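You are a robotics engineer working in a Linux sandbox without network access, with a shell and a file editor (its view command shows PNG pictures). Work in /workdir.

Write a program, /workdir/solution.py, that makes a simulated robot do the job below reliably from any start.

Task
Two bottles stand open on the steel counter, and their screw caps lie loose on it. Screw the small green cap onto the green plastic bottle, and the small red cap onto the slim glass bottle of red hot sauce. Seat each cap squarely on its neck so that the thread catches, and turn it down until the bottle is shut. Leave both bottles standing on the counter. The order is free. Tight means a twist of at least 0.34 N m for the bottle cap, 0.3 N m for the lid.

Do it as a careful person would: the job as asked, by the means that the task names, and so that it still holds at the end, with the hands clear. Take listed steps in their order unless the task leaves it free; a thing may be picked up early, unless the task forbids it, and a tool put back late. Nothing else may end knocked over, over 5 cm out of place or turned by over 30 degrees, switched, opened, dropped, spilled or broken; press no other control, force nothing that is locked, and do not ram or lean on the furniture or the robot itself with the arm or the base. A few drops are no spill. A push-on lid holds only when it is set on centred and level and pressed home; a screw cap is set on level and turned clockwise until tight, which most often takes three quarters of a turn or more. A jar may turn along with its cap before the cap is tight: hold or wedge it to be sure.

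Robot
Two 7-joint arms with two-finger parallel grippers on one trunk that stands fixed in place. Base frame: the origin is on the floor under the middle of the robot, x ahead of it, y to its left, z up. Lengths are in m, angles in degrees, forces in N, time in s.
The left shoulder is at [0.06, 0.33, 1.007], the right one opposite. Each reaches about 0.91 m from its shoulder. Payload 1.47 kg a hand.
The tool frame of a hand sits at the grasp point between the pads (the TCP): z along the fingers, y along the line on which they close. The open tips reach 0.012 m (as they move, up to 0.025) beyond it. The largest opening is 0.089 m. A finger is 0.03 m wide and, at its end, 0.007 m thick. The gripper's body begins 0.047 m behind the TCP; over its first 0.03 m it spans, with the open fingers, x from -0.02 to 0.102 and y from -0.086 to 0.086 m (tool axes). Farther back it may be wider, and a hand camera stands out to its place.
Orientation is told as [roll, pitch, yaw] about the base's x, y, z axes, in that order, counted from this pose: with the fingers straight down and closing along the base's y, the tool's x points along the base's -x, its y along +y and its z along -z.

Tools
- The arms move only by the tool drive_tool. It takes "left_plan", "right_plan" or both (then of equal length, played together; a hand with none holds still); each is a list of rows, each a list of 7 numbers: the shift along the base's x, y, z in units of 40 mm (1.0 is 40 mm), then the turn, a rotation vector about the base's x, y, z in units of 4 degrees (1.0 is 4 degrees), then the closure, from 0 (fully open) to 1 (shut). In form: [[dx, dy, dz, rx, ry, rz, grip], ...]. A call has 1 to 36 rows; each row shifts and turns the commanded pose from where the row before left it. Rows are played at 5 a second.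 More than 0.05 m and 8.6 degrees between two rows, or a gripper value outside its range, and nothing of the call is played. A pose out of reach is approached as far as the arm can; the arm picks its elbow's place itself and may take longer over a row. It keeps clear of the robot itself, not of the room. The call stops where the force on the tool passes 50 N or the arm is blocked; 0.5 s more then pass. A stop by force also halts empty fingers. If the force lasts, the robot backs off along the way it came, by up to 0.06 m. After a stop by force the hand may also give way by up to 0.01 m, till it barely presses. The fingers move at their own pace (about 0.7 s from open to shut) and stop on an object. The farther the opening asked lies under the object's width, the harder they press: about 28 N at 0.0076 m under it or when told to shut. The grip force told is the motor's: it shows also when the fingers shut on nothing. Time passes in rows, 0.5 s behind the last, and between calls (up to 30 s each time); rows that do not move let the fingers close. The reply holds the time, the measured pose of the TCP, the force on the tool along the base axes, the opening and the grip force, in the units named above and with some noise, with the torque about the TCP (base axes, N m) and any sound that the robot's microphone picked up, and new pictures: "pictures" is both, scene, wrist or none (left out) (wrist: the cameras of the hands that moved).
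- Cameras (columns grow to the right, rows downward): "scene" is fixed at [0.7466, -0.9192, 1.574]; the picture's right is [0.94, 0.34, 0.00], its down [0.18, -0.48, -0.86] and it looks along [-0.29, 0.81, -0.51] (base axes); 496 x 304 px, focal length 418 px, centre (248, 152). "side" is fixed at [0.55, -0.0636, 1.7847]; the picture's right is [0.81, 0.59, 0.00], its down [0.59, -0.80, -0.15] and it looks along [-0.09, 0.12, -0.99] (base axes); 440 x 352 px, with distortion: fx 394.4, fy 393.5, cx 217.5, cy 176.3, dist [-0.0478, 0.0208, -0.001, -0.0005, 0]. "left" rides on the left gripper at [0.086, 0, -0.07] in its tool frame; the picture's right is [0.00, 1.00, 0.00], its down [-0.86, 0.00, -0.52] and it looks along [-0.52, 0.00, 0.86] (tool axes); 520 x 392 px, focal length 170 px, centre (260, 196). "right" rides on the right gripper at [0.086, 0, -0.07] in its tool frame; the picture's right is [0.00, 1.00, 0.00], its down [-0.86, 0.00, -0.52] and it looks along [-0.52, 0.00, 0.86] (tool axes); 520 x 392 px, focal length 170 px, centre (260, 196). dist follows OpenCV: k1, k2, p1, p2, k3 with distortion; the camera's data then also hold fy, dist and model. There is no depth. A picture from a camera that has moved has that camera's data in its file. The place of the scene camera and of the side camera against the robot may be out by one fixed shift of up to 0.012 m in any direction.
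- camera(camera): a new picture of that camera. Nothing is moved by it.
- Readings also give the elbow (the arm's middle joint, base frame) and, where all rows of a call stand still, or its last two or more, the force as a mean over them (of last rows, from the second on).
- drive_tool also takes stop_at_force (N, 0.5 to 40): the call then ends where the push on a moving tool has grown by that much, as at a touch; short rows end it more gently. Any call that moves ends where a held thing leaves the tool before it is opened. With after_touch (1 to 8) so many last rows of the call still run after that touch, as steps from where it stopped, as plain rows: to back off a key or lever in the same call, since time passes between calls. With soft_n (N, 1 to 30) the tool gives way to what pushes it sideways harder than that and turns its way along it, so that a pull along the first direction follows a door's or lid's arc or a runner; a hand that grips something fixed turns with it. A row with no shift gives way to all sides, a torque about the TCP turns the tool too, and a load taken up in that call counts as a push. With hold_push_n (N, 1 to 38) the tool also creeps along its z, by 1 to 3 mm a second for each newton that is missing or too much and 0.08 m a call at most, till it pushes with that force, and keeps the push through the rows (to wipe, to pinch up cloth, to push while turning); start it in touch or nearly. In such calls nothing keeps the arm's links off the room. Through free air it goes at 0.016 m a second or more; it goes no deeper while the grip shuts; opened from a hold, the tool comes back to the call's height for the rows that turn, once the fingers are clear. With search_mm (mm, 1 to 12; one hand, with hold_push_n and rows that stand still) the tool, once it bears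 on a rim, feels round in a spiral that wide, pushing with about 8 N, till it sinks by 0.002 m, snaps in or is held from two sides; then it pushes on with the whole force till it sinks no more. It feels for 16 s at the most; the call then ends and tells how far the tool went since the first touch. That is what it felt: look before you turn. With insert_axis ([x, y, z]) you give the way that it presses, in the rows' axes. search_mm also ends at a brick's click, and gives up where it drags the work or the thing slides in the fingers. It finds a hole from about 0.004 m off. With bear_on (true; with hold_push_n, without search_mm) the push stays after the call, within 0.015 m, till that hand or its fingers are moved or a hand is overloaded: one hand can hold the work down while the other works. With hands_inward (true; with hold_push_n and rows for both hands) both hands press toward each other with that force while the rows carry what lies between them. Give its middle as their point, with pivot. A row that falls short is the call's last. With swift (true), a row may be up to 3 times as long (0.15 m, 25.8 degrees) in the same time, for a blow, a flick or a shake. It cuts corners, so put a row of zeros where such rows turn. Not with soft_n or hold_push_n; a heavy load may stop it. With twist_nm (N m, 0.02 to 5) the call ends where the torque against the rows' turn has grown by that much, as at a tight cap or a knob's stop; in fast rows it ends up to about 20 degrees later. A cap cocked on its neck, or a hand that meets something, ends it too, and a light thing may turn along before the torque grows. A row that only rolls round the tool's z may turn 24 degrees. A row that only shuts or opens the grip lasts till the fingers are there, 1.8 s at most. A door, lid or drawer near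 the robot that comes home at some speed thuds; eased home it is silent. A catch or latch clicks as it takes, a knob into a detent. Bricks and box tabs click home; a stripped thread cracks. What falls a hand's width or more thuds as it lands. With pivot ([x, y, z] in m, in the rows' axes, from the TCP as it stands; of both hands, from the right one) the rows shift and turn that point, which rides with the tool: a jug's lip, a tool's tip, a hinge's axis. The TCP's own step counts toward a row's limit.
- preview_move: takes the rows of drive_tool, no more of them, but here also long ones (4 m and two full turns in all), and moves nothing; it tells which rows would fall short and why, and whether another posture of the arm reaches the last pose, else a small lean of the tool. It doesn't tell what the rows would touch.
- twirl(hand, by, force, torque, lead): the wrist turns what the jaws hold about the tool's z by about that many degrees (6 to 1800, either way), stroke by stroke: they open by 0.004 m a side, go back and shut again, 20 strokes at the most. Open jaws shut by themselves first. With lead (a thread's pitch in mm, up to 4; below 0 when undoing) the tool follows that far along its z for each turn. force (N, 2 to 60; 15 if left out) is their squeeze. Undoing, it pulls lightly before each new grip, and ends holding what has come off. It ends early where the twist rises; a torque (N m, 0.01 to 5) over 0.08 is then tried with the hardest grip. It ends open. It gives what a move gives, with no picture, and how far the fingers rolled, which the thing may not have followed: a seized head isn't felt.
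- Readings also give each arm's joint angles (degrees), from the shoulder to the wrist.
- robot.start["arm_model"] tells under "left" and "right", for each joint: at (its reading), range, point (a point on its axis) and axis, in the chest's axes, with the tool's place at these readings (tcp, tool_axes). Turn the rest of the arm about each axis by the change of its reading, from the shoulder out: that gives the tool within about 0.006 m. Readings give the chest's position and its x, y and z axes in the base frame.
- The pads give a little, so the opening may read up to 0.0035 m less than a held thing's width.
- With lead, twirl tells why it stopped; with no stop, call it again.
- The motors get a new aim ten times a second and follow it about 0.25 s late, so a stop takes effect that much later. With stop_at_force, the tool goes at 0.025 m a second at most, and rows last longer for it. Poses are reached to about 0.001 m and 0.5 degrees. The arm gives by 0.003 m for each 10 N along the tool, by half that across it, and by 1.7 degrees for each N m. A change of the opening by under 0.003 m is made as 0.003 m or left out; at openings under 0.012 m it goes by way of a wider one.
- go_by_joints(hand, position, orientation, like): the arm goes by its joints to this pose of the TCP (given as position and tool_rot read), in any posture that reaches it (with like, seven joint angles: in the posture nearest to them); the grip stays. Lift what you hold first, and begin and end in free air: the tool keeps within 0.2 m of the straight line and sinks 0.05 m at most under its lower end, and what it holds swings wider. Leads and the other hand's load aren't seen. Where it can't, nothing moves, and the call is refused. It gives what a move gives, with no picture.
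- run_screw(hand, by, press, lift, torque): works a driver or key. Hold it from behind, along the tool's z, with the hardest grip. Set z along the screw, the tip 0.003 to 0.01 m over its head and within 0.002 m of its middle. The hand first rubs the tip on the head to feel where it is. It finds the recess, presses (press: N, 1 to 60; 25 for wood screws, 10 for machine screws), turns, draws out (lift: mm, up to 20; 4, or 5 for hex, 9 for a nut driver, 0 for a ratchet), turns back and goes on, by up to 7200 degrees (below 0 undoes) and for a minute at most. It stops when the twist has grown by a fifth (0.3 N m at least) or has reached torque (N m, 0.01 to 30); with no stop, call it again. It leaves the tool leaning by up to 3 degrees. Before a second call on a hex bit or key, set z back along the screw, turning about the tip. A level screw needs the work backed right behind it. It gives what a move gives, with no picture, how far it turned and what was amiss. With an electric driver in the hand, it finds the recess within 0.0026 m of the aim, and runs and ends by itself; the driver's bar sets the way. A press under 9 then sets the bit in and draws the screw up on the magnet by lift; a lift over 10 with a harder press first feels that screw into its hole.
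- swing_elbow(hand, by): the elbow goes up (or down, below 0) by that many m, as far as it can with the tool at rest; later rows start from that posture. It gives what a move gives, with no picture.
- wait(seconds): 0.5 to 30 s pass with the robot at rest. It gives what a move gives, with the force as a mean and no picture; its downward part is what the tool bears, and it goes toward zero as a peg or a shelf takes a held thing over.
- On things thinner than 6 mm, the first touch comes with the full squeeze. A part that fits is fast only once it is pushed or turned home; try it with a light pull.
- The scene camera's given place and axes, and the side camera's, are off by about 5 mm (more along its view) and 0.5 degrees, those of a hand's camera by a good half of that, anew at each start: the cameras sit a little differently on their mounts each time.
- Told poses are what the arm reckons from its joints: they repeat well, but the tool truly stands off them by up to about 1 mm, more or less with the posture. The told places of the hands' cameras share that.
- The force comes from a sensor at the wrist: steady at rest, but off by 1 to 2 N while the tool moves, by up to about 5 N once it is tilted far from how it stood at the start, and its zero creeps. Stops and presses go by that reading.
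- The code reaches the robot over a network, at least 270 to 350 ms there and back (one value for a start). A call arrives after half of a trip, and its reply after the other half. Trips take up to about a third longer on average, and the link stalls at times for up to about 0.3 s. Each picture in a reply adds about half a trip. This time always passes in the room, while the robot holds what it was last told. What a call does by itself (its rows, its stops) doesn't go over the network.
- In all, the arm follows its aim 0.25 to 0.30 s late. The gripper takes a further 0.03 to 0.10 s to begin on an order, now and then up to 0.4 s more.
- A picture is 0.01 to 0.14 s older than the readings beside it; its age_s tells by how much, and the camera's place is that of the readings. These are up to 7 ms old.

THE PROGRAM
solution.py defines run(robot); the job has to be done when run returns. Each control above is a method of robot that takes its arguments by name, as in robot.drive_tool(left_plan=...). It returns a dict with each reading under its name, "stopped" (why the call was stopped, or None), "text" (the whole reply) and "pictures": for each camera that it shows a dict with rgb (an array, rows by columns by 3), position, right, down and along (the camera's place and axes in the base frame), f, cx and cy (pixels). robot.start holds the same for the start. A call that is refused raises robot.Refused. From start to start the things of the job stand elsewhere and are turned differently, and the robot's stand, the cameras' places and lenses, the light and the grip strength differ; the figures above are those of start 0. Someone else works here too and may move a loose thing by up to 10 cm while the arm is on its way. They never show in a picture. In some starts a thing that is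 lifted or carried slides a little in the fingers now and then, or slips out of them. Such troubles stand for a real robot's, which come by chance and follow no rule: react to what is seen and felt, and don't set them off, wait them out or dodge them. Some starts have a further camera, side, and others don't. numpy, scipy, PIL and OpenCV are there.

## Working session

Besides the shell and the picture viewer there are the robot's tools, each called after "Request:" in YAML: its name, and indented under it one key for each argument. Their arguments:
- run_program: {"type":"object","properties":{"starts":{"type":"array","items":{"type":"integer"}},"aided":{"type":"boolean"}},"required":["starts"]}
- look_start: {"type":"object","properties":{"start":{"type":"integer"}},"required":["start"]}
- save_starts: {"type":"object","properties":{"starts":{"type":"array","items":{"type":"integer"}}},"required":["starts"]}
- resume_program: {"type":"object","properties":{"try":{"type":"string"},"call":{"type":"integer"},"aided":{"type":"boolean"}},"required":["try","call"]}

Start 0 reads:
time_s: 0.0
left_position: [0.3422, 0.1904, 1.1271]
left_tool_rot: [0.1, -0.1, -0.1]
left_wrist_force: [0.0, 0.0, 0.0]
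left_torque: [0.0, 0.0, 0.0]
left_grip_width: 0.0889
left_grip_force: 0.0
left_joint angles: [53.5, -32.3, -18.3, 118.2, -9.8, 92.8, -142.6]
left_elbow: [0.0051, 0.432, 1.2811]
right_position: [0.3659, -0.1393, 1.1464]
right_tool_rot: [0.0, 0.0, -0.1]
right_wrist_force: [0.0, 0.0, 0.0]
right_torque: [0.0, 0.0, 0.0]
right_grip_width: 0.0889
right_grip_force: 0.1
right_joint angles: [61.3, -22.7, -21.8, 107.7, -8.2, 93.4, -139.5]
right_elbow: [0.044, -0.399, 1.296]
chest position: [0.0002, 0.0, 1.0069]
chest axes: [[1.0, -0.0004, 0.0], [0.0004, 1.0, 0.0], [0.0, 0.0, 1.0]]
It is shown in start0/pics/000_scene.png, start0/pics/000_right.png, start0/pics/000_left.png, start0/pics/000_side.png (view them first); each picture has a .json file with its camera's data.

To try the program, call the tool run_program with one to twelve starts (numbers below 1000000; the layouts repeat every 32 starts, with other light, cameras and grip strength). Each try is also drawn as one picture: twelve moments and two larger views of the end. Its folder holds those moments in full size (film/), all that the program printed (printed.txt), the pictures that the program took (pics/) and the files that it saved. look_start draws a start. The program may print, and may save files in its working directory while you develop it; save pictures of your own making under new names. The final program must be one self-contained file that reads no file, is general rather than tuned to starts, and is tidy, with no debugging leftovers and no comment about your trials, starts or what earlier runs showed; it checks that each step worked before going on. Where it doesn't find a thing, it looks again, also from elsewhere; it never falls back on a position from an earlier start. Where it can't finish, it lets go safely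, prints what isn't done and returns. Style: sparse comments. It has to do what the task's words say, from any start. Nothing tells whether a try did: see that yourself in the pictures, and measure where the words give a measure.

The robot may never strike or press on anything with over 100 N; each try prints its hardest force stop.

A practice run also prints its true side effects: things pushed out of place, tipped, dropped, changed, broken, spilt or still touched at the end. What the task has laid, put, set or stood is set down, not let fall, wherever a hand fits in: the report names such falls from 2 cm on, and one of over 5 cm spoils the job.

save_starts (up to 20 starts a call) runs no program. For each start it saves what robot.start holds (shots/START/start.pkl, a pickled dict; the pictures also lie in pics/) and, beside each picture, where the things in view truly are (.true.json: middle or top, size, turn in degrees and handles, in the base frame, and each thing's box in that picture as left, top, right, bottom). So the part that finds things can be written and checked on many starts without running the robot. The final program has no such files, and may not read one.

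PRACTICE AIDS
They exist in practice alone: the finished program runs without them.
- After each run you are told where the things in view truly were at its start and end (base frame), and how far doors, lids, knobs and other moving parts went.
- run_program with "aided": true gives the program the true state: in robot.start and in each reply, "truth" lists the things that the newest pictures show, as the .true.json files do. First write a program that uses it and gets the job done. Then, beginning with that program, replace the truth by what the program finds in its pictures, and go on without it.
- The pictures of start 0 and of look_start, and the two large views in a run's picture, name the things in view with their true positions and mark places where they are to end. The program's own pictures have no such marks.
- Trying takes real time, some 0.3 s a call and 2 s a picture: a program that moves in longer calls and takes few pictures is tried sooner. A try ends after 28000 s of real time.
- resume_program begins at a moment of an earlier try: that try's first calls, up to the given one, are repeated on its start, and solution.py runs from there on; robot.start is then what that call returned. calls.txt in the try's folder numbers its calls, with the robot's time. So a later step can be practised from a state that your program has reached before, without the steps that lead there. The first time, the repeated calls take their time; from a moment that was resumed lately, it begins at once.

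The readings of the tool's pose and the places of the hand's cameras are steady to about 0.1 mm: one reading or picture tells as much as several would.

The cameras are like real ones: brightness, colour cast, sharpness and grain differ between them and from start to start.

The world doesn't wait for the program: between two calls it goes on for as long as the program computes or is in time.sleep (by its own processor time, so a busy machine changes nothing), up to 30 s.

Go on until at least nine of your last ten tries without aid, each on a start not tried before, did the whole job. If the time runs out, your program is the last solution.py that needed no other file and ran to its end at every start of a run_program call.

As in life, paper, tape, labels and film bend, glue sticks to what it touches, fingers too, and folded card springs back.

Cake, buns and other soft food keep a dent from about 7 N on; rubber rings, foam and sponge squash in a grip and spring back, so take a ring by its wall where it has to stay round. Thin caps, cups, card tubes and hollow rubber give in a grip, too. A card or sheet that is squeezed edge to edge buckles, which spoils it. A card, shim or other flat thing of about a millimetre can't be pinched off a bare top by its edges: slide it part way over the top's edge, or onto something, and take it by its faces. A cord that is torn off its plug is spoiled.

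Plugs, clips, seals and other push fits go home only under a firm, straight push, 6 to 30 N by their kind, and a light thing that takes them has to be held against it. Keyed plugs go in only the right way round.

```bash
cd /workdir; ls -laR . | head -50; cat start0/pics/*.json; nproc; free -g; python3 -c "import numpy, scipy, cv2, PIL; print(numpy.__version__, scipy.__version__, cv2.__version__, PIL.__version__)"; python3 --version; pip list 2>/dev/null
```

```text
.:
total 16
drwxr-xr-x  4 agent agent 4096 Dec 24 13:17 .
drwxr-xr-x 22 root  root  4096 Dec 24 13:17 ..
drwxr-xr-x  2 agent agent 4096 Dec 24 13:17 pics
drwxr-xr-x  3 agent agent 4096 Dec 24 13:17 start0

./pics:
total 8
drwxr-xr-x 2 agent agent 4096 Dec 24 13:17 .
drwxr-xr-x 4 agent agent 4096 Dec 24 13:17 ..

./start0:
total 12
drwxr-xr-x 3 agent agent 4096 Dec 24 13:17 .
drwxr-xr-x 4 agent agent 4096 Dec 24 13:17 ..
drwxr-xr-x 2 agent agent 4096 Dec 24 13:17 pics

./start0/pics:
total 1088
drwxr-xr-x 2 agent agent   4096 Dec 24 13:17 .
drwxr-xr-x 3 agent agent   4096 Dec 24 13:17 ..
-rw-r--r-- 1 agent agent    191 Jan  1  1970 000_left.json
-rw-r--r-- 1 agent agent 301774 Jan  1  1970 000_left.png
-rw-r--r-- 1 agent agent    198 Jan  1  1970 000_right.json
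-rw-r--r-- 1 agent agent 301691 Jan  1  1970 000_right.png
-rw-r--r-- 1 agent agent    195 Jan  1  1970 000_scene.json
-rw-r--r-- 1 agent agent 268817 Jan  1  1970 000_scene.png
-rw-r--r-- 1 agent agent    275 Jan  1  1970 000_side.json
-rw-r--r-- 1 agent agent 209749 Jan  1  1970 000_side.png
{"position": [0.2564, 0.19, 1.197], "right": [0.0007, 1.0, 0.0017], "down": [0.8543, -0.0015, 0.5197], "along": [0.5197, 0.001, -0.8543], "f": 170.0, "cx": 260.0, "cy": 196.0, "age_s": 0.025}{"position": [0.2792, -0.1384, 1.2171], "right": [0.0007, 1.0, -0.0005], "down": [0.8553, -0.0003, 0.5182], "along": [0.5182, -0.0008, -0.8553], "f": 170.0, "cx": 260.0, "cy": 196.0, "age_s": 0.032}{"position": [0.7466, -0.9192, 1.574], "right": [0.94, 0.3413, 0.0], "down": [0.1757, -0.4839, -0.8573], "along": [-0.2926, 0.8058, -0.5148], "f": 417.6, "cx": 248.0, "cy": 152.0, "age_s": 0.107}{"position": [0.55, -0.0636, 1.7847], "right": [0.8063, 0.5916, 0.0], "down": [0.5852, -0.7976, -0.1463], "along": [-0.0865, 0.1179, -0.9892], "f": 394.4, "cx": 217.5, "cy": 176.3, "fy": 393.5, "dist": [-0.0478, 0.0208, -0.001, -0.0005, 0], "model": "radial", "age_s": 0.125}2
               total        used        free      shared  buff/cache   available
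Mem:               3           0           3           0           0           3
Swap:              0           0           0
2.3.5 1.16.1 4.12.0 12.3.0
Python 3.13.15
```

View /workdir/start0/pics/000_scene.png

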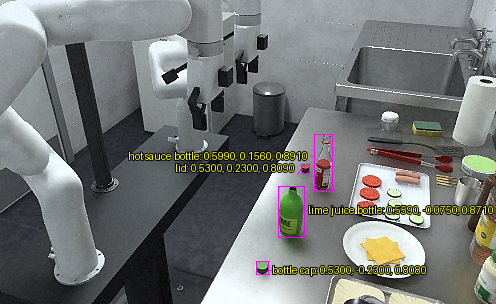

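View /workdir/start0/pics/000_right.png

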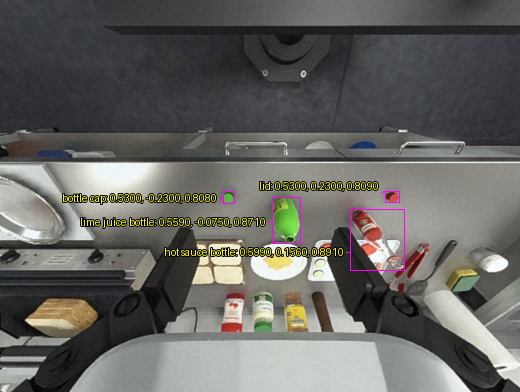

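View /workdir/start0/pics/000_left.png

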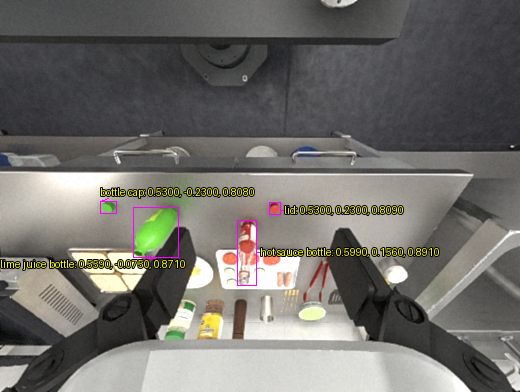

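View /workdir/start0/pics/000_side.png

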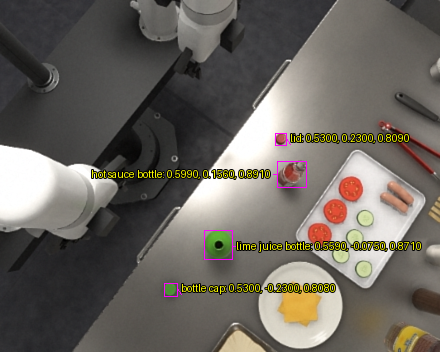

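Request:
save_starts:
  starts: [0,1,2,3,4,5,6,7,8,9,10,11,12,13,14,15,16,17,18,19]

```text
shots/0: start.pkl, pics/000_scene.true.json, pics/000_right.true.json, pics/000_left.true.json, pics/000_side.true.json
shots/1: start.pkl, pics/000_scene.true.json, pics/000_right.true.json, pics/000_left.true.json, pics/000_side.true.json
shots/2: start.pkl, pics/000_scene.true.json, pics/000_right.true.json, pics/000_left.true.json, pics/000_side.true.json
shots/3: start.pkl, pics/000_scene.true.json, pics/000_right.true.json, pics/000_left.true.json, pics/000_side.true.json
shots/4: start.pkl, pics/000_scene.true.json, pics/000_right.true.json, pics/000_left.true.json, pics/000_side.true.json
shots/5: start.pkl, pics/000_scene.true.json, pics/000_right.true.json, pics/000_left.true.json, pics/000_side.true.json
shots/6: start.pkl, pics/000_scene.true.json, pics/000_right.true.json, pics/000_left.true.json, pics/000_side.true.json
shots/7: start.pkl, pics/000_scene.true.json, pics/000_right.true.json, pics/000_left.true.json, pics/000_side.true.json
shots/8: start.pkl, pics/000_scene.true.json, pics/000_right.true.json, pics/000_left.true.json, pics/000_side.true.json
shots/9: start.pkl, pics/000_scene.true.json, pics/000_right.true.json, pics/000_left.true.json, pics/000_side.true.json
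shots/10: start.pkl, pics/000_scene.true.json, pics/000_right.true.json, pics/000_left.true.json, pics/000_side.true.json
shots/11: start.pkl, pics/000_scene.true.json, pics/000_right.true.json, pics/000_left.true.json, pics/000_side.true.json
shots/12: start.pkl, pics/000_scene.true.json, pics/000_right.true.json, pics/000_left.true.json, pics/000_side.true.json
shots/13: start.pkl, pics/000_scene.true.json, pics/000_right.true.json, pics/000_left.true.json, pics/000_side.true.json
shots/14: start.pkl, pics/000_scene.true.json, pics/000_right.true.json, pics/000_left.true.json, pics/000_side.true.json
shots/15: start.pkl, pics/000_scene.true.json, pics/000_right.true.json, pics/000_left.true.json, pics/000_side.true.json
shots/16: start.pkl, pics/000_scene.true.json, pics/000_right.true.json, pics/000_left.true.json, pics/000_side.true.json
shots/17: start.pkl, pics/000_scene.true.json, pics/000_right.true.json, pics/000_left.true.json, pics/000_side.true.json
shots/18: start.pkl, pics/000_scene.true.json, pics/000_right.true.json, pics/000_left.true.json, pics/000_side.true.json
shots/19: start.pkl, pics/000_scene.true.json, pics/000_right.true.json, pics/000_left.true.json, pics/000_side.true.json
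```

```bash
cd /workdir; ls shots/0 shots/0/pics; cat shots/0/pics/000_scene.true.json; echo; cat shots/0/pics/000_side.true.json; python3 -c "
import pickle
s=pickle.load(open('shots/0/start.pkl','rb'))
for k,v in s.items():
    if k=='pictures':
        for c,p in v.items(): print(c,{a:(b if a!='rgb' else b.shape) for a,b in p.items()})
    else: print(repr(k),repr(v))
"
```

```text
shots/0:
pics
start.pkl

shots/0/pics:
000_left.json
000_left.png
000_left.true.json
000_right.json
000_right.png
000_right.true.json
000_scene.json
000_scene.png
000_scene.true.json
000_side.json
000_side.png
000_side.true.json
{"time_s": 0.0, "things": [{"name": "lime juice bottle", "centre": [0.559, -0.075, 0.871], "size": [0.066, 0.064, 0.143], "yaw": -28.0, "tilt": 0, "foot_top_z": [0.8, 0.943], "box": [278, 186, 304, 237]}, {"name": "hot sauce bottle", "centre": [0.599, 0.156, 0.891], "size": [0.046, 0.046, 0.183], "yaw": -52.0, "tilt": 0, "foot_top_z": [0.8, 0.983], "box": [314, 134, 332, 191]}, {"name": "lid", "centre": [0.53, 0.23, 0.809], "size": [0.028, 0.028, 0.018], "yaw": 180.0, "tilt": 0, "foot_top_z": [0.8, 0.818], "box": [301, 164, 309, 173]}, {"name": "bottle cap", "centre": [0.53, -0.23, 0.808], "size": [0.029, 0.029, 0.016], "yaw": 180.0, "tilt": 0, "foot_top_z": [0.8, 0.816], "box": [256, 261, 268, 274]}]}
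{"time_s": 0.0, "things": [{"name": "lime juice bottle", "centre": [0.559, -0.075, 0.871], "size": [0.066, 0.064, 0.143], "yaw": -28.0, "tilt": 0, "foot_top_z": [0.8, 0.943], "box": [204, 230, 232, 259]}, {"name": "hot sauce bottle", "centre": [0.599, 0.156, 0.891], "size": [0.046, 0.046, 0.183], "yaw": -52.0, "tilt": 0, "foot_top_z": [0.8, 0.983], "box": [277, 161, 306, 187]}, {"name": "lid", "centre": [0.53, 0.23, 0.809], "size": [0.028, 0.028, 0.018], "yaw": 180.0, "tilt": 0, "foot_top_z": [0.8, 0.818], "box": [275, 133, 286, 145]}, {"name": "bottle cap", "centre": [0.53, -0.23, 0.808], "size": [0.029, 0.029, 0.016], "yaw": 180.0, "tilt": 0, "foot_top_z": [0.8, 0.816], "box": [164, 283, 177, 296]}]}'stopped' None
'text' 'time_s: 0.0\nleft_position: [0.3422, 0.1904, 1.1271]\nleft_tool_rot: [0.1, -0.1, -0.1]\nleft_wrist_force: [0.0, 0.0, 0.0]\nleft_torque: [0.0, 0.0, 0.0]\nleft_grip_width: 0.0889\nleft_grip_force: 0.0\nleft_joint angles: [53.5, -32.3, -18.3, 118.2, -9.8, 92.8, -142.6]\nleft_elbow: [0.0051, 0.432, 1.2811]\nright_position: [0.3659, -0.1393, 1.1464]\nright_tool_rot: [0.0, 0.0, -0.1]\nright_wrist_force: [0.0, 0.0, 0.0]\nright_torque: [0.0, 0.0, 0.0]\nright_grip_width: 0.0889\nright_grip_force: 0.1\nright_joint angles: [61.3, -22.7, -21.8, 107.7, -8.2, 93.4, -139.5]\nright_elbow: [0.044, -0.399, 1.296]\nchest position: [0.0002, 0.0, 1.0069]\nchest axes: [[1.0, -0.0004, 0.0], [0.0004, 1.0, 0.0], [0.0, 0.0, 1.0]]'
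'time_s' 0.0
'left_position' [0.3422, 0.1904, 1.1271]
'left_tool_rot' [0.1, -0.1, -0.1]
'left_wrist_force' [0.0, 0.0, 0.0]
'left_torque' [0.0, 0.0, 0.0]
'left_grip_width' 0.0889
'left_grip_force' 0.0
'left_joint angles' [53.5, -32.3, -18.3, 118.2, -9.8, 92.8, -142.6]
'left_elbow' [0.0051, 0.432, 1.2811]
'right_position' [0.3659, -0.1393, 1.1464]
'right_tool_rot' [0.0, 0.0, -0.1]
'right_wrist_force' [0.0, 0.0, 0.0]
'right_torque' [0.0, 0.0, 0.0]
'right_grip_width' 0.0889
'right_grip_force' 0.1
'right_joint angles' [61.3, -22.7, -21.8, 107.7, -8.2, 93.4, -139.5]
'right_elbow' [0.044, -0.399, 1.296]
'chest position' [0.0002, 0.0, 1.0069]
'chest axes' [[1.0, -0.0004, 0.0], [0.0004, 1.0, 0.0], [0.0, 0.0, 1.0]]
scene {'position': array([ 0.7466, -0.9192,  1.574 ]), 'right': array([0.94  , 0.3413, 0.    ]), 'down': array([ 0.1757, -0.4839, -0.8573]), 'along': array([-0.2926,  0.8058, -0.5148]), 'f': 417.6, 'cx': 248.0, 'cy': 152.0, 'age_s': 0.107, 'rgb': (304, 496, 3)}
right {'position': array([ 0.2792, -0.1384,  1.2171]), 'right': array([ 7.e-04,  1.e+00, -5.e-04]), 'down': array([ 8.553e-01, -3.000e-04,  5.182e-01]), 'along': array([ 5.182e-01, -8.000e-04, -8.553e-01]), 'f': 170.0, 'cx': 260.0, 'cy': 196.0, 'age_s': 0.032, 'rgb': (392, 520, 3)}
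left {'position': array([0.2564, 0.19  , 1.197 ]), 'right': array([7.0e-04, 1.0e+00, 1.7e-03]), 'down': array([ 0.8543, -0.0015,  0.5197]), 'along': array([ 0.5197,  0.001 , -0.8543]), 'f': 170.0, 'cx': 260.0, 'cy': 196.0, 'age_s': 0.025, 'rgb': (392, 520, 3)}
side {'position': array([ 0.55  , -0.0636,  1.7847]), 'right': array([0.8063, 0.5916, 0.    ]), 'down': array([ 0.5852, -0.7976, -0.1463]), 'along': array([-0.0865,  0.1179, -0.9892]), 'f': 394.4, 'cx': 217.5, 'cy': 176.3, 'fy': 393.5, 'dist': array([-0.0478,  0.0208, -0.001 , -0.0005,  0.    ]), 'model': 'radial', 'age_s': 0.125, 'rgb': (352, 440, 3)}
'arm_model' {'left': {'at': [53.55, -32.35, -18.26, 118.23, -9.82, 92.77, -142.55], 'range': [[-175.0, 175.0], [-116.0, 118.0], [-175.0, 175.0], [-3.0, 181.0], [-175.0, 175.0], [-95.0, 178.0], [-175.0, 175.0]], 'point': [[0.06, 0.33, 0.0], [0.06, 0.33, 0.0], [-0.0332, 0.4561, 0.2475], [0.0051, 0.432, 0.2742], [0.2815, 0.2363, 0.367], [0.2815, 0.2363, 0.367], [0.3419, 0.1902, 0.27]], 'axis': [[0.0, 0.0, -1.0], [0.8043, 0.5942, 0.0], [0.3179, -0.4304, -0.8448], [0.6066, 0.7772, -0.1676], [-0.7924, 0.6081, -0.0481], [0.6087, 0.7934, 0.0027], [-0.0015, -0.0023, 1.0]], 'slides': [False, False, False, False, False, False, False], 'tcp': [0.3422, 0.1906, 0.1202], 'tool_axes': [[-1.0, 0.0008, -0.0015], [0.0008, 1.0, 0.0023], [0.0015, 0.0023, -1.0]]}, 'right': {'at': [61.28, -22.67, -21.84, 107.72, -8.24, 93.43, -139.48], 'range': [[-175.0, 175.0], [-116.0, 118.0], [-175.0, 175.0], [-3.0, 181.0], [-175.0, 175.0], [-95.0, 178.0], [-175.0, 175.0]], 'point': [[0.06, -0.33, 0.0], [0.06, -0.33, 0.0], [0.0057, -0.429, 0.2704], [0.0445, -0.399, 0.2891], [0.3082, -0.1884, 0.3862], [0.3082, -0.1884, 0.3862], [0.366, -0.1391, 0.2892]], 'axis': [[0.0, 0.0, 1.0], [-0.877, 0.4805, 0.0], [-0.1852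, -0.338, 0.9227], [-0.6491, 0.747, 0.1434], [0.7591, 0.6482, 0.06], [-0.6493, 0.7605, 0.0004], [-0.0002, 0.0004, -1.0]], 'slides': [False, False, False, False, False, False, False], 'tcp': [0.366, -0.139, 0.1395], 'tool_axes': [[-1.0, 0.0006, 0.0002], [0.0006, 1.0, 0.0004], [-0.0002, 0.0004, -1.0]]}}
```

Request:
save_starts:
  starts: [20,21,22,23,24,25,26,27,28,29,30,31]

```text
shots/20: start.pkl, pics/000_scene.true.json, pics/000_right.true.json, pics/000_left.true.json, pics/000_side.true.json
shots/21: start.pkl, pics/000_scene.true.json, pics/000_right.true.json, pics/000_left.true.json, pics/000_side.true.json
shots/22: start.pkl, pics/000_scene.true.json, pics/000_right.true.json, pics/000_left.true.json, pics/000_side.true.json
shots/23: start.pkl, pics/000_scene.true.json, pics/000_right.true.json, pics/000_left.true.json, pics/000_side.true.json
shots/24: start.pkl, pics/000_scene.true.json, pics/000_right.true.json, pics/000_left.true.json, pics/000_side.true.json
shots/25: start.pkl, pics/000_scene.true.json, pics/000_right.true.json, pics/000_left.true.json, pics/000_side.true.json
shots/26: start.pkl, pics/000_scene.true.json, pics/000_right.true.json, pics/000_left.true.json, pics/000_side.true.json
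shots/27: start.pkl, pics/000_scene.true.json, pics/000_right.true.json, pics/000_left.true.json, pics/000_side.true.json
shots/28: start.pkl, pics/000_scene.true.json, pics/000_right.true.json, pics/000_left.true.json, pics/000_side.true.json
shots/29: start.pkl, pics/000_scene.true.json, pics/000_right.true.json, pics/000_left.true.json, pics/000_side.true.json
shots/30: start.pkl, pics/000_scene.true.json, pics/000_right.true.json, pics/000_left.true.json, pics/000_side.true.json
shots/31: start.pkl, pics/000_scene.true.json, pics/000_right.true.json, pics/000_left.true.json, pics/000_side.true.json
```

```bash
cd /workdir; cat > summ.py <<'E'
import pickle, json, glob, numpy as np
for i in range(32):
    s=pickle.load(open(f'shots/{i}/start.pkl','rb'))
    th={}
    for f in glob.glob(f'shots/{i}/pics/*.true.json'):
        for t in json.load(open(f))['things']: th[t['name']]=t
    print(i, list(s['pictures']), s['left_position'], s['right_position'], s['chest position'], np.round(s['pictures']['scene']['position'],2), s['pictures']['scene']['rgb'].shape, s['pictures']['left']['f'], s['pictures']['left']['rgb'].shape)
    for n,t in sorted(th.items()): print('    ',n,t['centre'],t['size'],t['yaw'],t['tilt'],t['foot_top_z'])
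E
python3 summ.py
```

```text
0 ['scene', 'right', 'left', 'side'] [0.3422, 0.1904, 1.1271] [0.3659, -0.1393, 1.1464] [0.0002, 0.0, 1.0069] [ 0.75 -0.92  1.57] (304, 496, 3) 170.0 (392, 520, 3)
     bottle cap [0.53, -0.23, 0.808] [0.029, 0.029, 0.016] 180.0 0 [0.8, 0.816]
     hot sauce bottle [0.599, 0.156, 0.891] [0.046, 0.046, 0.183] -52.0 0 [0.8, 0.983]
     lid [0.53, 0.23, 0.809] [0.028, 0.028, 0.018] 180.0 0 [0.8, 0.818]
     lime juice bottle [0.559, -0.075, 0.871] [0.066, 0.064, 0.143] -28.0 0 [0.8, 0.943]
1 ['scene', 'right', 'left', 'side'] [0.3557, 0.1621, 1.2059] [0.3793, -0.0977, 1.21] [-0.0, -0.0002, 1.007] [ 0.74 -0.58  1.44] (304, 496, 3) 170.0 (392, 520, 3)
     bottle cap [0.53, -0.23, 0.808] [0.029, 0.029, 0.016] 180.0 0 [0.8, 0.816]
     hot sauce bottle [0.477, 0.135, 0.891] [0.046, 0.046, 0.183] -16.0 0 [0.8, 0.983]
     lid [0.53, 0.23, 0.809] [0.028, 0.028, 0.018] 180.0 0 [0.8, 0.818]
     lime juice bottle [0.559, 0.019, 0.871] [0.066, 0.064, 0.143] -168.0 0 [0.8, 0.943]
2 ['scene', 'right', 'left', 'side'] [0.3611, 0.1515, 1.1543] [0.3611, -0.1512, 1.2164] [-0.0, -0.0001, 1.0071] [0.23 0.89 1.71] (304, 496, 3) 170.0 (392, 520, 3)
     bottle cap [0.53, -0.23, 0.808] [0.029, 0.029, 0.016] 180.0 0 [0.8, 0.816]
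     hot sauce bottle [0.472, 0.166, 0.891] [0.046, 0.046, 0.183] -151.0 0 [0.8, 0.983]
     lid [0.53, 0.23, 0.809] [0.028, 0.028, 0.018] 180.0 0 [0.8, 0.818]
     lime juice bottle [0.5, -0.106, 0.871] [0.066, 0.064, 0.143] -91.0 0 [0.8, 0.943]
3 ['scene', 'right', 'left', 'side'] [0.3587, 0.1583, 1.1946] [0.3545, -0.167, 1.2015] [-0.0001, 0.0002, 1.0069] [0.78 0.44 1.52] (304, 496, 3) 170.0 (392, 520, 3)
     bottle cap [0.48, -0.23, 0.808] [0.029, 0.029, 0.016] 180.0 0 [0.8, 0.816]
     hot sauce bottle [0.401, -0.089, 0.891] [0.046, 0.046, 0.183] 86.0 0 [0.8, 0.983]
     lid [0.48, 0.23, 0.809] [0.028, 0.028, 0.018] 180.0 0 [0.8, 0.818]
     lime juice bottle [0.561, -0.007, 0.871] [0.066, 0.064, 0.143] 9.0 0 [0.8, 0.943]
4 ['scene', 'right', 'left', 'side'] [0.3693, 0.279, 1.2177] [0.4927, -0.079, 1.1215] [0.0002, 0.0002, 1.007] [0.86 0.43 1.54] (304, 496, 3) 170.0 (392, 520, 3)
     bottle cap [0.53, -0.18, 0.808] [0.029, 0.029, 0.016] 180.0 0 [0.8, 0.816]
     hot sauce bottle [0.481, 0.035, 0.891] [0.046, 0.046, 0.183] 34.0 0 [0.8, 0.983]
     lid [0.53, 0.28, 0.809] [0.028, 0.028, 0.018] 180.0 0 [0.8, 0.818]
     lime juice bottle [0.589, 0.179, 0.871] [0.066, 0.064, 0.143] -142.0 0 [0.8, 0.943]
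     side plate [0.8, -0.025, 0.81] [0.2, 0.197, 0.02] 180.0 0 [0.8, 0.82]Traceback (most recent call last):
  File "/workdir/summ.py", line 8, in <module>
    for n,t in sorted(th.items()): print('    ',n,t['centre'],t['size'],t['yaw'],t['tilt'],t['foot_top_z'])
                                                              ~^^^^^^^^
KeyError: 'size'
```

```bash
cd /workdir; cat > summ.py <<'E'
import pickle, json, glob, numpy as np
for i in range(32):
    s=pickle.load(open(f'shots/{i}/start.pkl','rb'))
    th={}
    for f in glob.glob(f'shots/{i}/pics/*.true.json'):
        for t in json.load(open(f))['things']: th[t['name']]=t
    print(i, len(s['pictures']), s['left_position'], s['right_position'],  np.round(s['pictures']['scene']['position'],2), s['left_tool_rot'], s['right_tool_rot'])
    print('    ', ' | '.join(f"{n[:8]} {t['centre']} {t.get('yaw')}" for n,t in sorted(th.items())))
    sz={n:(t.get('size'),t.get('foot_top_z')) for n,t in th.items()}
    if i==0: s0=sz
    for n in s0:
        if sz.get(n)!=s0[n]: print('   DIFF',n,sz.get(n))
E
python3 summ.py
```

```text
0 4 [0.3422, 0.1904, 1.1271] [0.3659, -0.1393, 1.1464] [ 0.75 -0.92  1.57] [0.1, -0.1, -0.1] [0.0, 0.0, -0.1]
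     bottle c [0.53, -0.23, 0.808] 180.0 | hot sauc [0.599, 0.156, 0.891] -52.0 | lid [0.53, 0.23, 0.809] 180.0 | lime jui [0.559, -0.075, 0.871] -28.0
1 4 [0.3557, 0.1621, 1.2059] [0.3793, -0.0977, 1.21] [ 0.74 -0.58  1.44] [0.1, 0.0, -0.2] [0.0, 0.0, -0.1]
     bottle c [0.53, -0.23, 0.808] 180.0 | hot sauc [0.477, 0.135, 0.891] -16.0 | lid [0.53, 0.23, 0.809] 180.0 | lime jui [0.559, 0.019, 0.871] -168.0
2 4 [0.3611, 0.1515, 1.1543] [0.3611, -0.1512, 1.2164] [0.23 0.89 1.71] [0.0, 0.0, 0.0] [0.0, 0.0, -0.1]
     bottle c [0.53, -0.23, 0.808] 180.0 | hot sauc [0.472, 0.166, 0.891] -151.0 | lid [0.53, 0.23, 0.809] 180.0 | lime jui [0.5, -0.106, 0.871] -91.0
3 4 [0.3587, 0.1583, 1.1946] [0.3545, -0.167, 1.2015] [0.78 0.44 1.52] [0.1, 0.0, 0.0] [0.1, -0.1, 0.0]
     bottle c [0.48, -0.23, 0.808] 180.0 | hot sauc [0.401, -0.089, 0.891] 86.0 | lid [0.48, 0.23, 0.809] 180.0 | lime jui [0.561, -0.007, 0.871] 9.0
4 4 [0.3693, 0.279, 1.2177] [0.4927, -0.079, 1.1215] [0.86 0.43 1.54] [0.0, 0.0, 0.0] [0.0, 0.0, 0.0]
     bottle c [0.53, -0.18, 0.808] 180.0 | hot sauc [0.481, 0.035, 0.891] 34.0 | lid [0.53, 0.28, 0.809] 180.0 | lime jui [0.589, 0.179, 0.871] -142.0 | side pla [0.8, -0.025, 0.81] 180.0 | slice of [0.761, -0.213, 0.81] None | slice of [0.8, -0.025, 0.808] None
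5 4 [0.3594, 0.1563, 1.1313] [0.3581, -0.1589, 1.1765] [ 0.91 -0.37  1.53] [0.0, -0.2, -0.1] [0.0, 0.0, -0.1]
     bottle c [0.53, -0.23, 0.808] 180.0 | hot sauc [0.631, 0.152, 0.891] 164.0 | lid [0.53, 0.23, 0.809] 180.0 | lime jui [0.533, -0.08, 0.871] -39.0
6 4 [0.3741, 0.1155, 1.1491] [0.3383, -0.1979, 1.1549] [ 0.35 -0.92  1.63] [0.1, 0.0, -0.1] [0.1, 0.0, -0.2]
     bottle c [0.48, -0.23, 0.808] 180.0 | hot sauc [0.421, -0.066, 0.891] 88.0 | lid [0.48, 0.23, 0.809] 180.0 | lime jui [0.567, -0.004, 0.871] -144.0
7 4 [0.386, 0.0679, 1.1291] [0.3434, -0.1892, 1.1955] [ 1.05 -0.69  1.67] [0.0, -0.1, 0.0] [-0.1, 0.0, -0.1]
     bottle c [0.58, -0.18, 0.808] 180.0 | hot sauc [0.564, -0.078, 0.891] -11.0 | lid [0.58, 0.28, 0.809] 180.0 | lime jui [0.512, -0.242, 0.871] 76.0
8 4 [0.3445, 0.1865, 1.2042] [0.3811, -0.0888, 1.2006] [ 0.32 -0.65  1.44] [-0.1, 0.0, -0.1] [0.0, 0.0, 0.0]
     bottle c [0.53, -0.23, 0.808] 180.0 | hot sauc [0.54, 0.117, 0.891] 15.0 | lid [0.53, 0.23, 0.809] 180.0 | lime jui [0.549, 0.029, 0.871] 174.0
9 4 [0.3453, 0.1847, 1.1355] [0.3802, -0.0943, 1.1865] [ 0.79 -0.4   1.54] [0.0, 0.0, 0.0] [-0.1, 0.0, 0.0]
     bottle c [0.53, -0.18, 0.808] 180.0 | hot sauc [0.472, 0.116, 0.891] 150.0 | lid [0.53, 0.28, 0.809] 180.0 | lime jui [0.574, -0.016, 0.871] 29.0
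10 4 [0.4573, 0.0701, 1.1629] [0.3477, -0.1795, 1.2053] [0.55 0.02 1.8 ] [0.0, -0.1, -0.1] [0.1, 0.0, 0.0]
     bottle c [0.53, -0.28, 0.808] 180.0 | hot sauc [0.603, -0.028, 0.891] 134.0 | lid [0.53, 0.18, 0.809] 180.0 | lime jui [0.484, -0.21, 0.871] -78.0
11 4 [0.3777, 0.1023, 1.1287] [0.3071, -0.2432, 1.1994] [ 0.69 -0.66  1.46] [0.0, 0.1, 0.1] [0.0, 0.0, 0.0]
     hot sauc [0.587, -0.016, 0.891] 45.0 | lid [0.58, 0.18, 0.809] -180.0 | lime jui [0.678, -0.255, 0.871] -159.0
   DIFF bottle cap None
12 4 [0.346, 0.3071, 1.1632] [0.3864, -0.0648, 1.1976] [ 0.43 -0.55  1.56] [0.0, 0.0, -0.1] [0.0, 0.0, -0.1]
     bottle c [0.53, -0.18, 0.808] 180.0 | hot sauc [0.465, 0.357, 0.891] -37.0 | lid [0.53, 0.28, 0.809] 180.0 | lime jui [0.474, 0.09, 0.871] -137.0
13 4 [0.3705, 0.129, 1.1849] [0.3707, -0.1276, 1.2231] [0.16 0.54 1.55] [0.0, 0.0, 0.1] [0.0, 0.0, -0.1]
     bottle c [0.53, -0.18, 0.808] 180.0 | hot sauc [0.611, 0.235, 0.891] -145.0 | lid [0.53, 0.28, 0.809] 180.0 | lime jui [0.479, -0.261, 0.871] -36.0
14 4 [0.2995, 0.2523, 1.1798] [0.3906, -0.0176, 1.1868] [ 0.64 -0.53  1.52] [0.0, 0.0, 0.0] [0.0, 0.1, 0.0]
     bottle c [0.53, -0.18, 0.808] 180.0 | hot sauc [0.469, 0.343, 0.891] -33.0 | lid [0.53, 0.28, 0.809] 180.0 | lime jui [0.545, 0.148, 0.871] 80.0
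15 4 [0.3745, 0.1131, 1.1706] [0.331, -0.2084, 1.172] [ 0.33 -0.57  1.56] [0.1, 0.1, 0.0] [0.0, 0.0, 0.0]
     bottle c [0.48, -0.28, 0.808] 180.0 | hot sauc [0.594, -0.087, 0.891] -51.0 | lid [0.48, 0.18, 0.809] 180.0 | lime jui [0.474, -0.078, 0.871] -156.0
16 4 [0.3796, 0.0977, 1.1925] [0.2927, -0.656, 1.1511] [ 0.73 -0.73  1.77] [0.0, 0.1, 0.0] [0.0, 0.0, 0.0]
     hot sauc [0.624, 0.002, 0.891] -108.0 | lid [0.53, 0.18, 0.809] 180.0 | lime jui [0.609, -0.309, 0.871] 72.0
   DIFF bottle cap None
17 4 [0.346, 0.1827, 1.1828] [0.3858, -0.0684, 1.1384] [ 0.55 -0.42  1.67] [-0.1, 0.1, -0.1] [0.0, 0.0, -0.2]
     bottle c [0.53, -0.18, 0.808] 180.0 | hot sauc [0.462, 0.246, 0.891] -150.0 | lid [0.53, 0.28, 0.809] 180.0 | lime jui [0.493, -0.029, 0.871] 11.0
18 4 [0.366, 0.1387, 1.151] [0.3783, -0.102, 1.2227] [ 0.38 -0.63  1.51] [0.0, 0.0, -0.1] [0.0, 0.0, -0.1]
     hot sauc [0.551, 0.244, 0.891] 120.0 | lid [0.53, 0.18, 0.809] 180.0 | lime jui [0.561, -0.123, 0.871] 169.0
   DIFF bottle cap None
19 4 [0.3047, 0.2464, 1.2084] [0.3199, -0.0235, 1.1477] [0.74 0.57 1.45] [0.0, 0.0, 0.0] [0.0, 0.0, -0.1]
     bottle c [0.48, -0.18, 0.808] 180.0 | hot sauc [0.449, 0.192, 0.891] 61.0 | lid [0.48, 0.28, 0.809] 180.0 | lime jui [0.461, 0.09, 0.871] -164.0
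20 4 [0.3792, 0.0986, 1.1942] [0.3667, -0.1368, 1.1374] [ 0.14 -1.12  2.02] [0.0, 0.0, 0.0] [0.0, 0.0, -0.1]
     bottle c [0.53, -0.23, 0.808] 180.0 | hot sauc [0.556, -0.031, 0.891] -76.0 | lid [0.53, 0.23, 0.809] 180.0 | lime jui [0.462, -0.046, 0.871] 88.0
21 4 [0.3756, 0.1102, 1.1921] [0.354, -0.1679, 1.1957] [ 0.59 -0.23  1.77] [0.0, 0.0, 0.0] [0.0, 0.0, 0.0]
     bottle c [0.53, -0.28, 0.808] 180.0 | hot sauc [0.654, -0.017, 0.891] -72.0 | lid [0.53, 0.18, 0.809] 180.0 | lime jui [0.635, -0.165, 0.871] -8.0
22 4 [0.3305, 0.2103, 1.2165] [0.3803, -0.0924, 1.1999] [ 0.73 -0.5   1.48] [0.2, 0.1, 0.0] [0.0, 0.0, 0.0]
     bottle c [0.48, -0.18, 0.808] -180.0 | hot sauc [0.431, 0.179, 0.891] -91.0 | lid [0.48, 0.28, 0.809] -180.0 | lime jui [0.589, 0.031, 0.871] -64.0
23 4 [0.3102, 0.24, 1.1882] [0.3807, -0.0916, 1.2232] [ 0.84 -0.35  1.6 ] [0.1, -0.1, 0.2] [0.0, 0.0, -0.1]
     bottle c [0.48, -0.23, 0.808] 180.0 | hot sauc [0.556, 0.252, 0.891] -141.0 | lid [0.48, 0.23, 0.809] 180.0 | lime jui [0.506, 0.009, 0.871] -85.0
24 4 [0.3073, 0.2425, 1.1895] [0.3858, -0.069, 1.1917] [0.75 0.99 1.59] [0.0, 0.0, 0.0] [0.1, -0.1, -0.2]
     bottle c [0.53, -0.18, 0.808] 180.0 | hot sauc [0.584, 0.307, 0.891] 74.0 | lid [0.53, 0.28, 0.809] 180.0 | lime jui [0.525, 0.093, 0.871] 0.0
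25 4 [0.3278, 0.2138, 1.1387] [0.3835, -0.0765, 1.1809] [0.79 0.85 1.65] [0.0, 0.2, 0.0] [0.0, 0.0, 0.1]
     bottle c [0.53, -0.23, 0.808] 180.0 | hot sauc [0.614, 0.181, 0.891] -158.0 | lid [0.53, 0.23, 0.809] 180.0 | lime jui [0.627, 0.026, 0.871] -32.0
26 4 [0.3634, 0.1454, 1.1195] [0.3423, -0.1914, 1.2076] [ 0.49 -0.12  1.78] [0.0, 0.0, -0.1] [0.0, 0.1, -0.2]
     bottle c [0.48, -0.23, 0.808] 180.0 | hot sauc [0.529, 0.035, 0.891] 16.0 | lid [0.48, 0.23, 0.809] 180.0 | lime jui [0.466, -0.111, 0.871] -155.0
27 4 [0.3781, 0.1038, 1.1541] [0.319, -0.2265, 1.1954] [ 0.74 -0.82  1.83] [-0.1, -0.1, 0.0] [0.0, 0.0, 0.0]
     bottle c [0.53, -0.23, 0.808] 180.0 | hot sauc [0.59, -0.029, 0.891] 157.0 | lid [0.53, 0.23, 0.809] 180.0 | lime jui [0.587, -0.303, 0.871] -128.0
28 4 [0.3392, 0.1956, 1.1895] [0.3714, -0.1249, 1.1977] [ 0.88 -0.76  1.71] [0.0, 0.0, 0.0] [0.1, 0.0, -0.1]
     bottle c [0.53, -0.23, 0.808] 180.0 | hot sauc [0.584, 0.148, 0.891] 32.0 | lid [0.53, 0.23, 0.809] 180.0 | lime jui [0.506, -0.092, 0.871] 132.0
29 4 [0.3363, 0.2012, 1.1201] [0.3659, -0.1399, 1.1935] [ 0.73 -0.48  1.58] [0.0, 0.0, 0.0] [0.0, 0.0, -0.1]
     bottle c [0.53, -0.28, 0.808] 180.0 | hot sauc [0.477, 0.09, 0.891] 175.0 | lid [0.53, 0.18, 0.809] 180.0 | lime jui [0.581, 0.046, 0.871] 171.0
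30 4 [0.3835, 0.0804, 1.1919] [0.3649, -0.2847, 1.1381] [0.88 0.67 1.83] [0.1, 0.0, 0.0] [0.0, 0.0, -0.1]
     bottle c [0.53, -0.23, 0.808] 180.0 | hot sauc [0.495, -0.064, 0.891] -12.0 | lid [0.53, 0.23, 0.809] 180.0 | lime jui [0.54, -0.307, 0.871] -3.0
31 4 [0.3713, 0.2769, 1.1413] [0.3845, -0.076, 1.2074] [ 0.9  -0.17  1.59] [-0.1, 0.0, 0.1] [0.0, 0.0, -0.1]
     bottle c [0.48, -0.18, 0.808] -180.0 | hot sauc [0.454, 0.165, 0.891] 131.0 | lid [0.48, 0.28, 0.809] -180.0 | lime jui [0.565, 0.077, 0.871] -108.0
```

```bash
cd /workdir; mkdir -p v; cat > mont.py <<'E'
import pickle, json, glob, numpy as np, cv2, sys
def sheet(cam, ids, out, cols=4):
    ims=[]
    for i in ids:
        s=pickle.load(open(f'shots/{i}/start.pkl','rb'))
        im=s['pictures'][cam]['rgb'][:,:,::-1].copy()
        cv2.putText(im,str(i),(5,20),0,0.7,(0,255,255),2)
        ims.append(im)
    while len(ims)%cols: ims.append(ims[0]*0)
    cv2.imwrite(out,np.vstack([np.hstack(ims[k:k+cols]) for k in range(0,len(ims),cols)]))
sheet('scene',range(16),'v/scene_a.png')
sheet('scene',range(16,32),'v/scene_b.png')
sheet('side',range(16),'v/side_a.png')
sheet('right',range(12),'v/right_a.png')
E
python3 mont.py
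```

```text
(no output)
```

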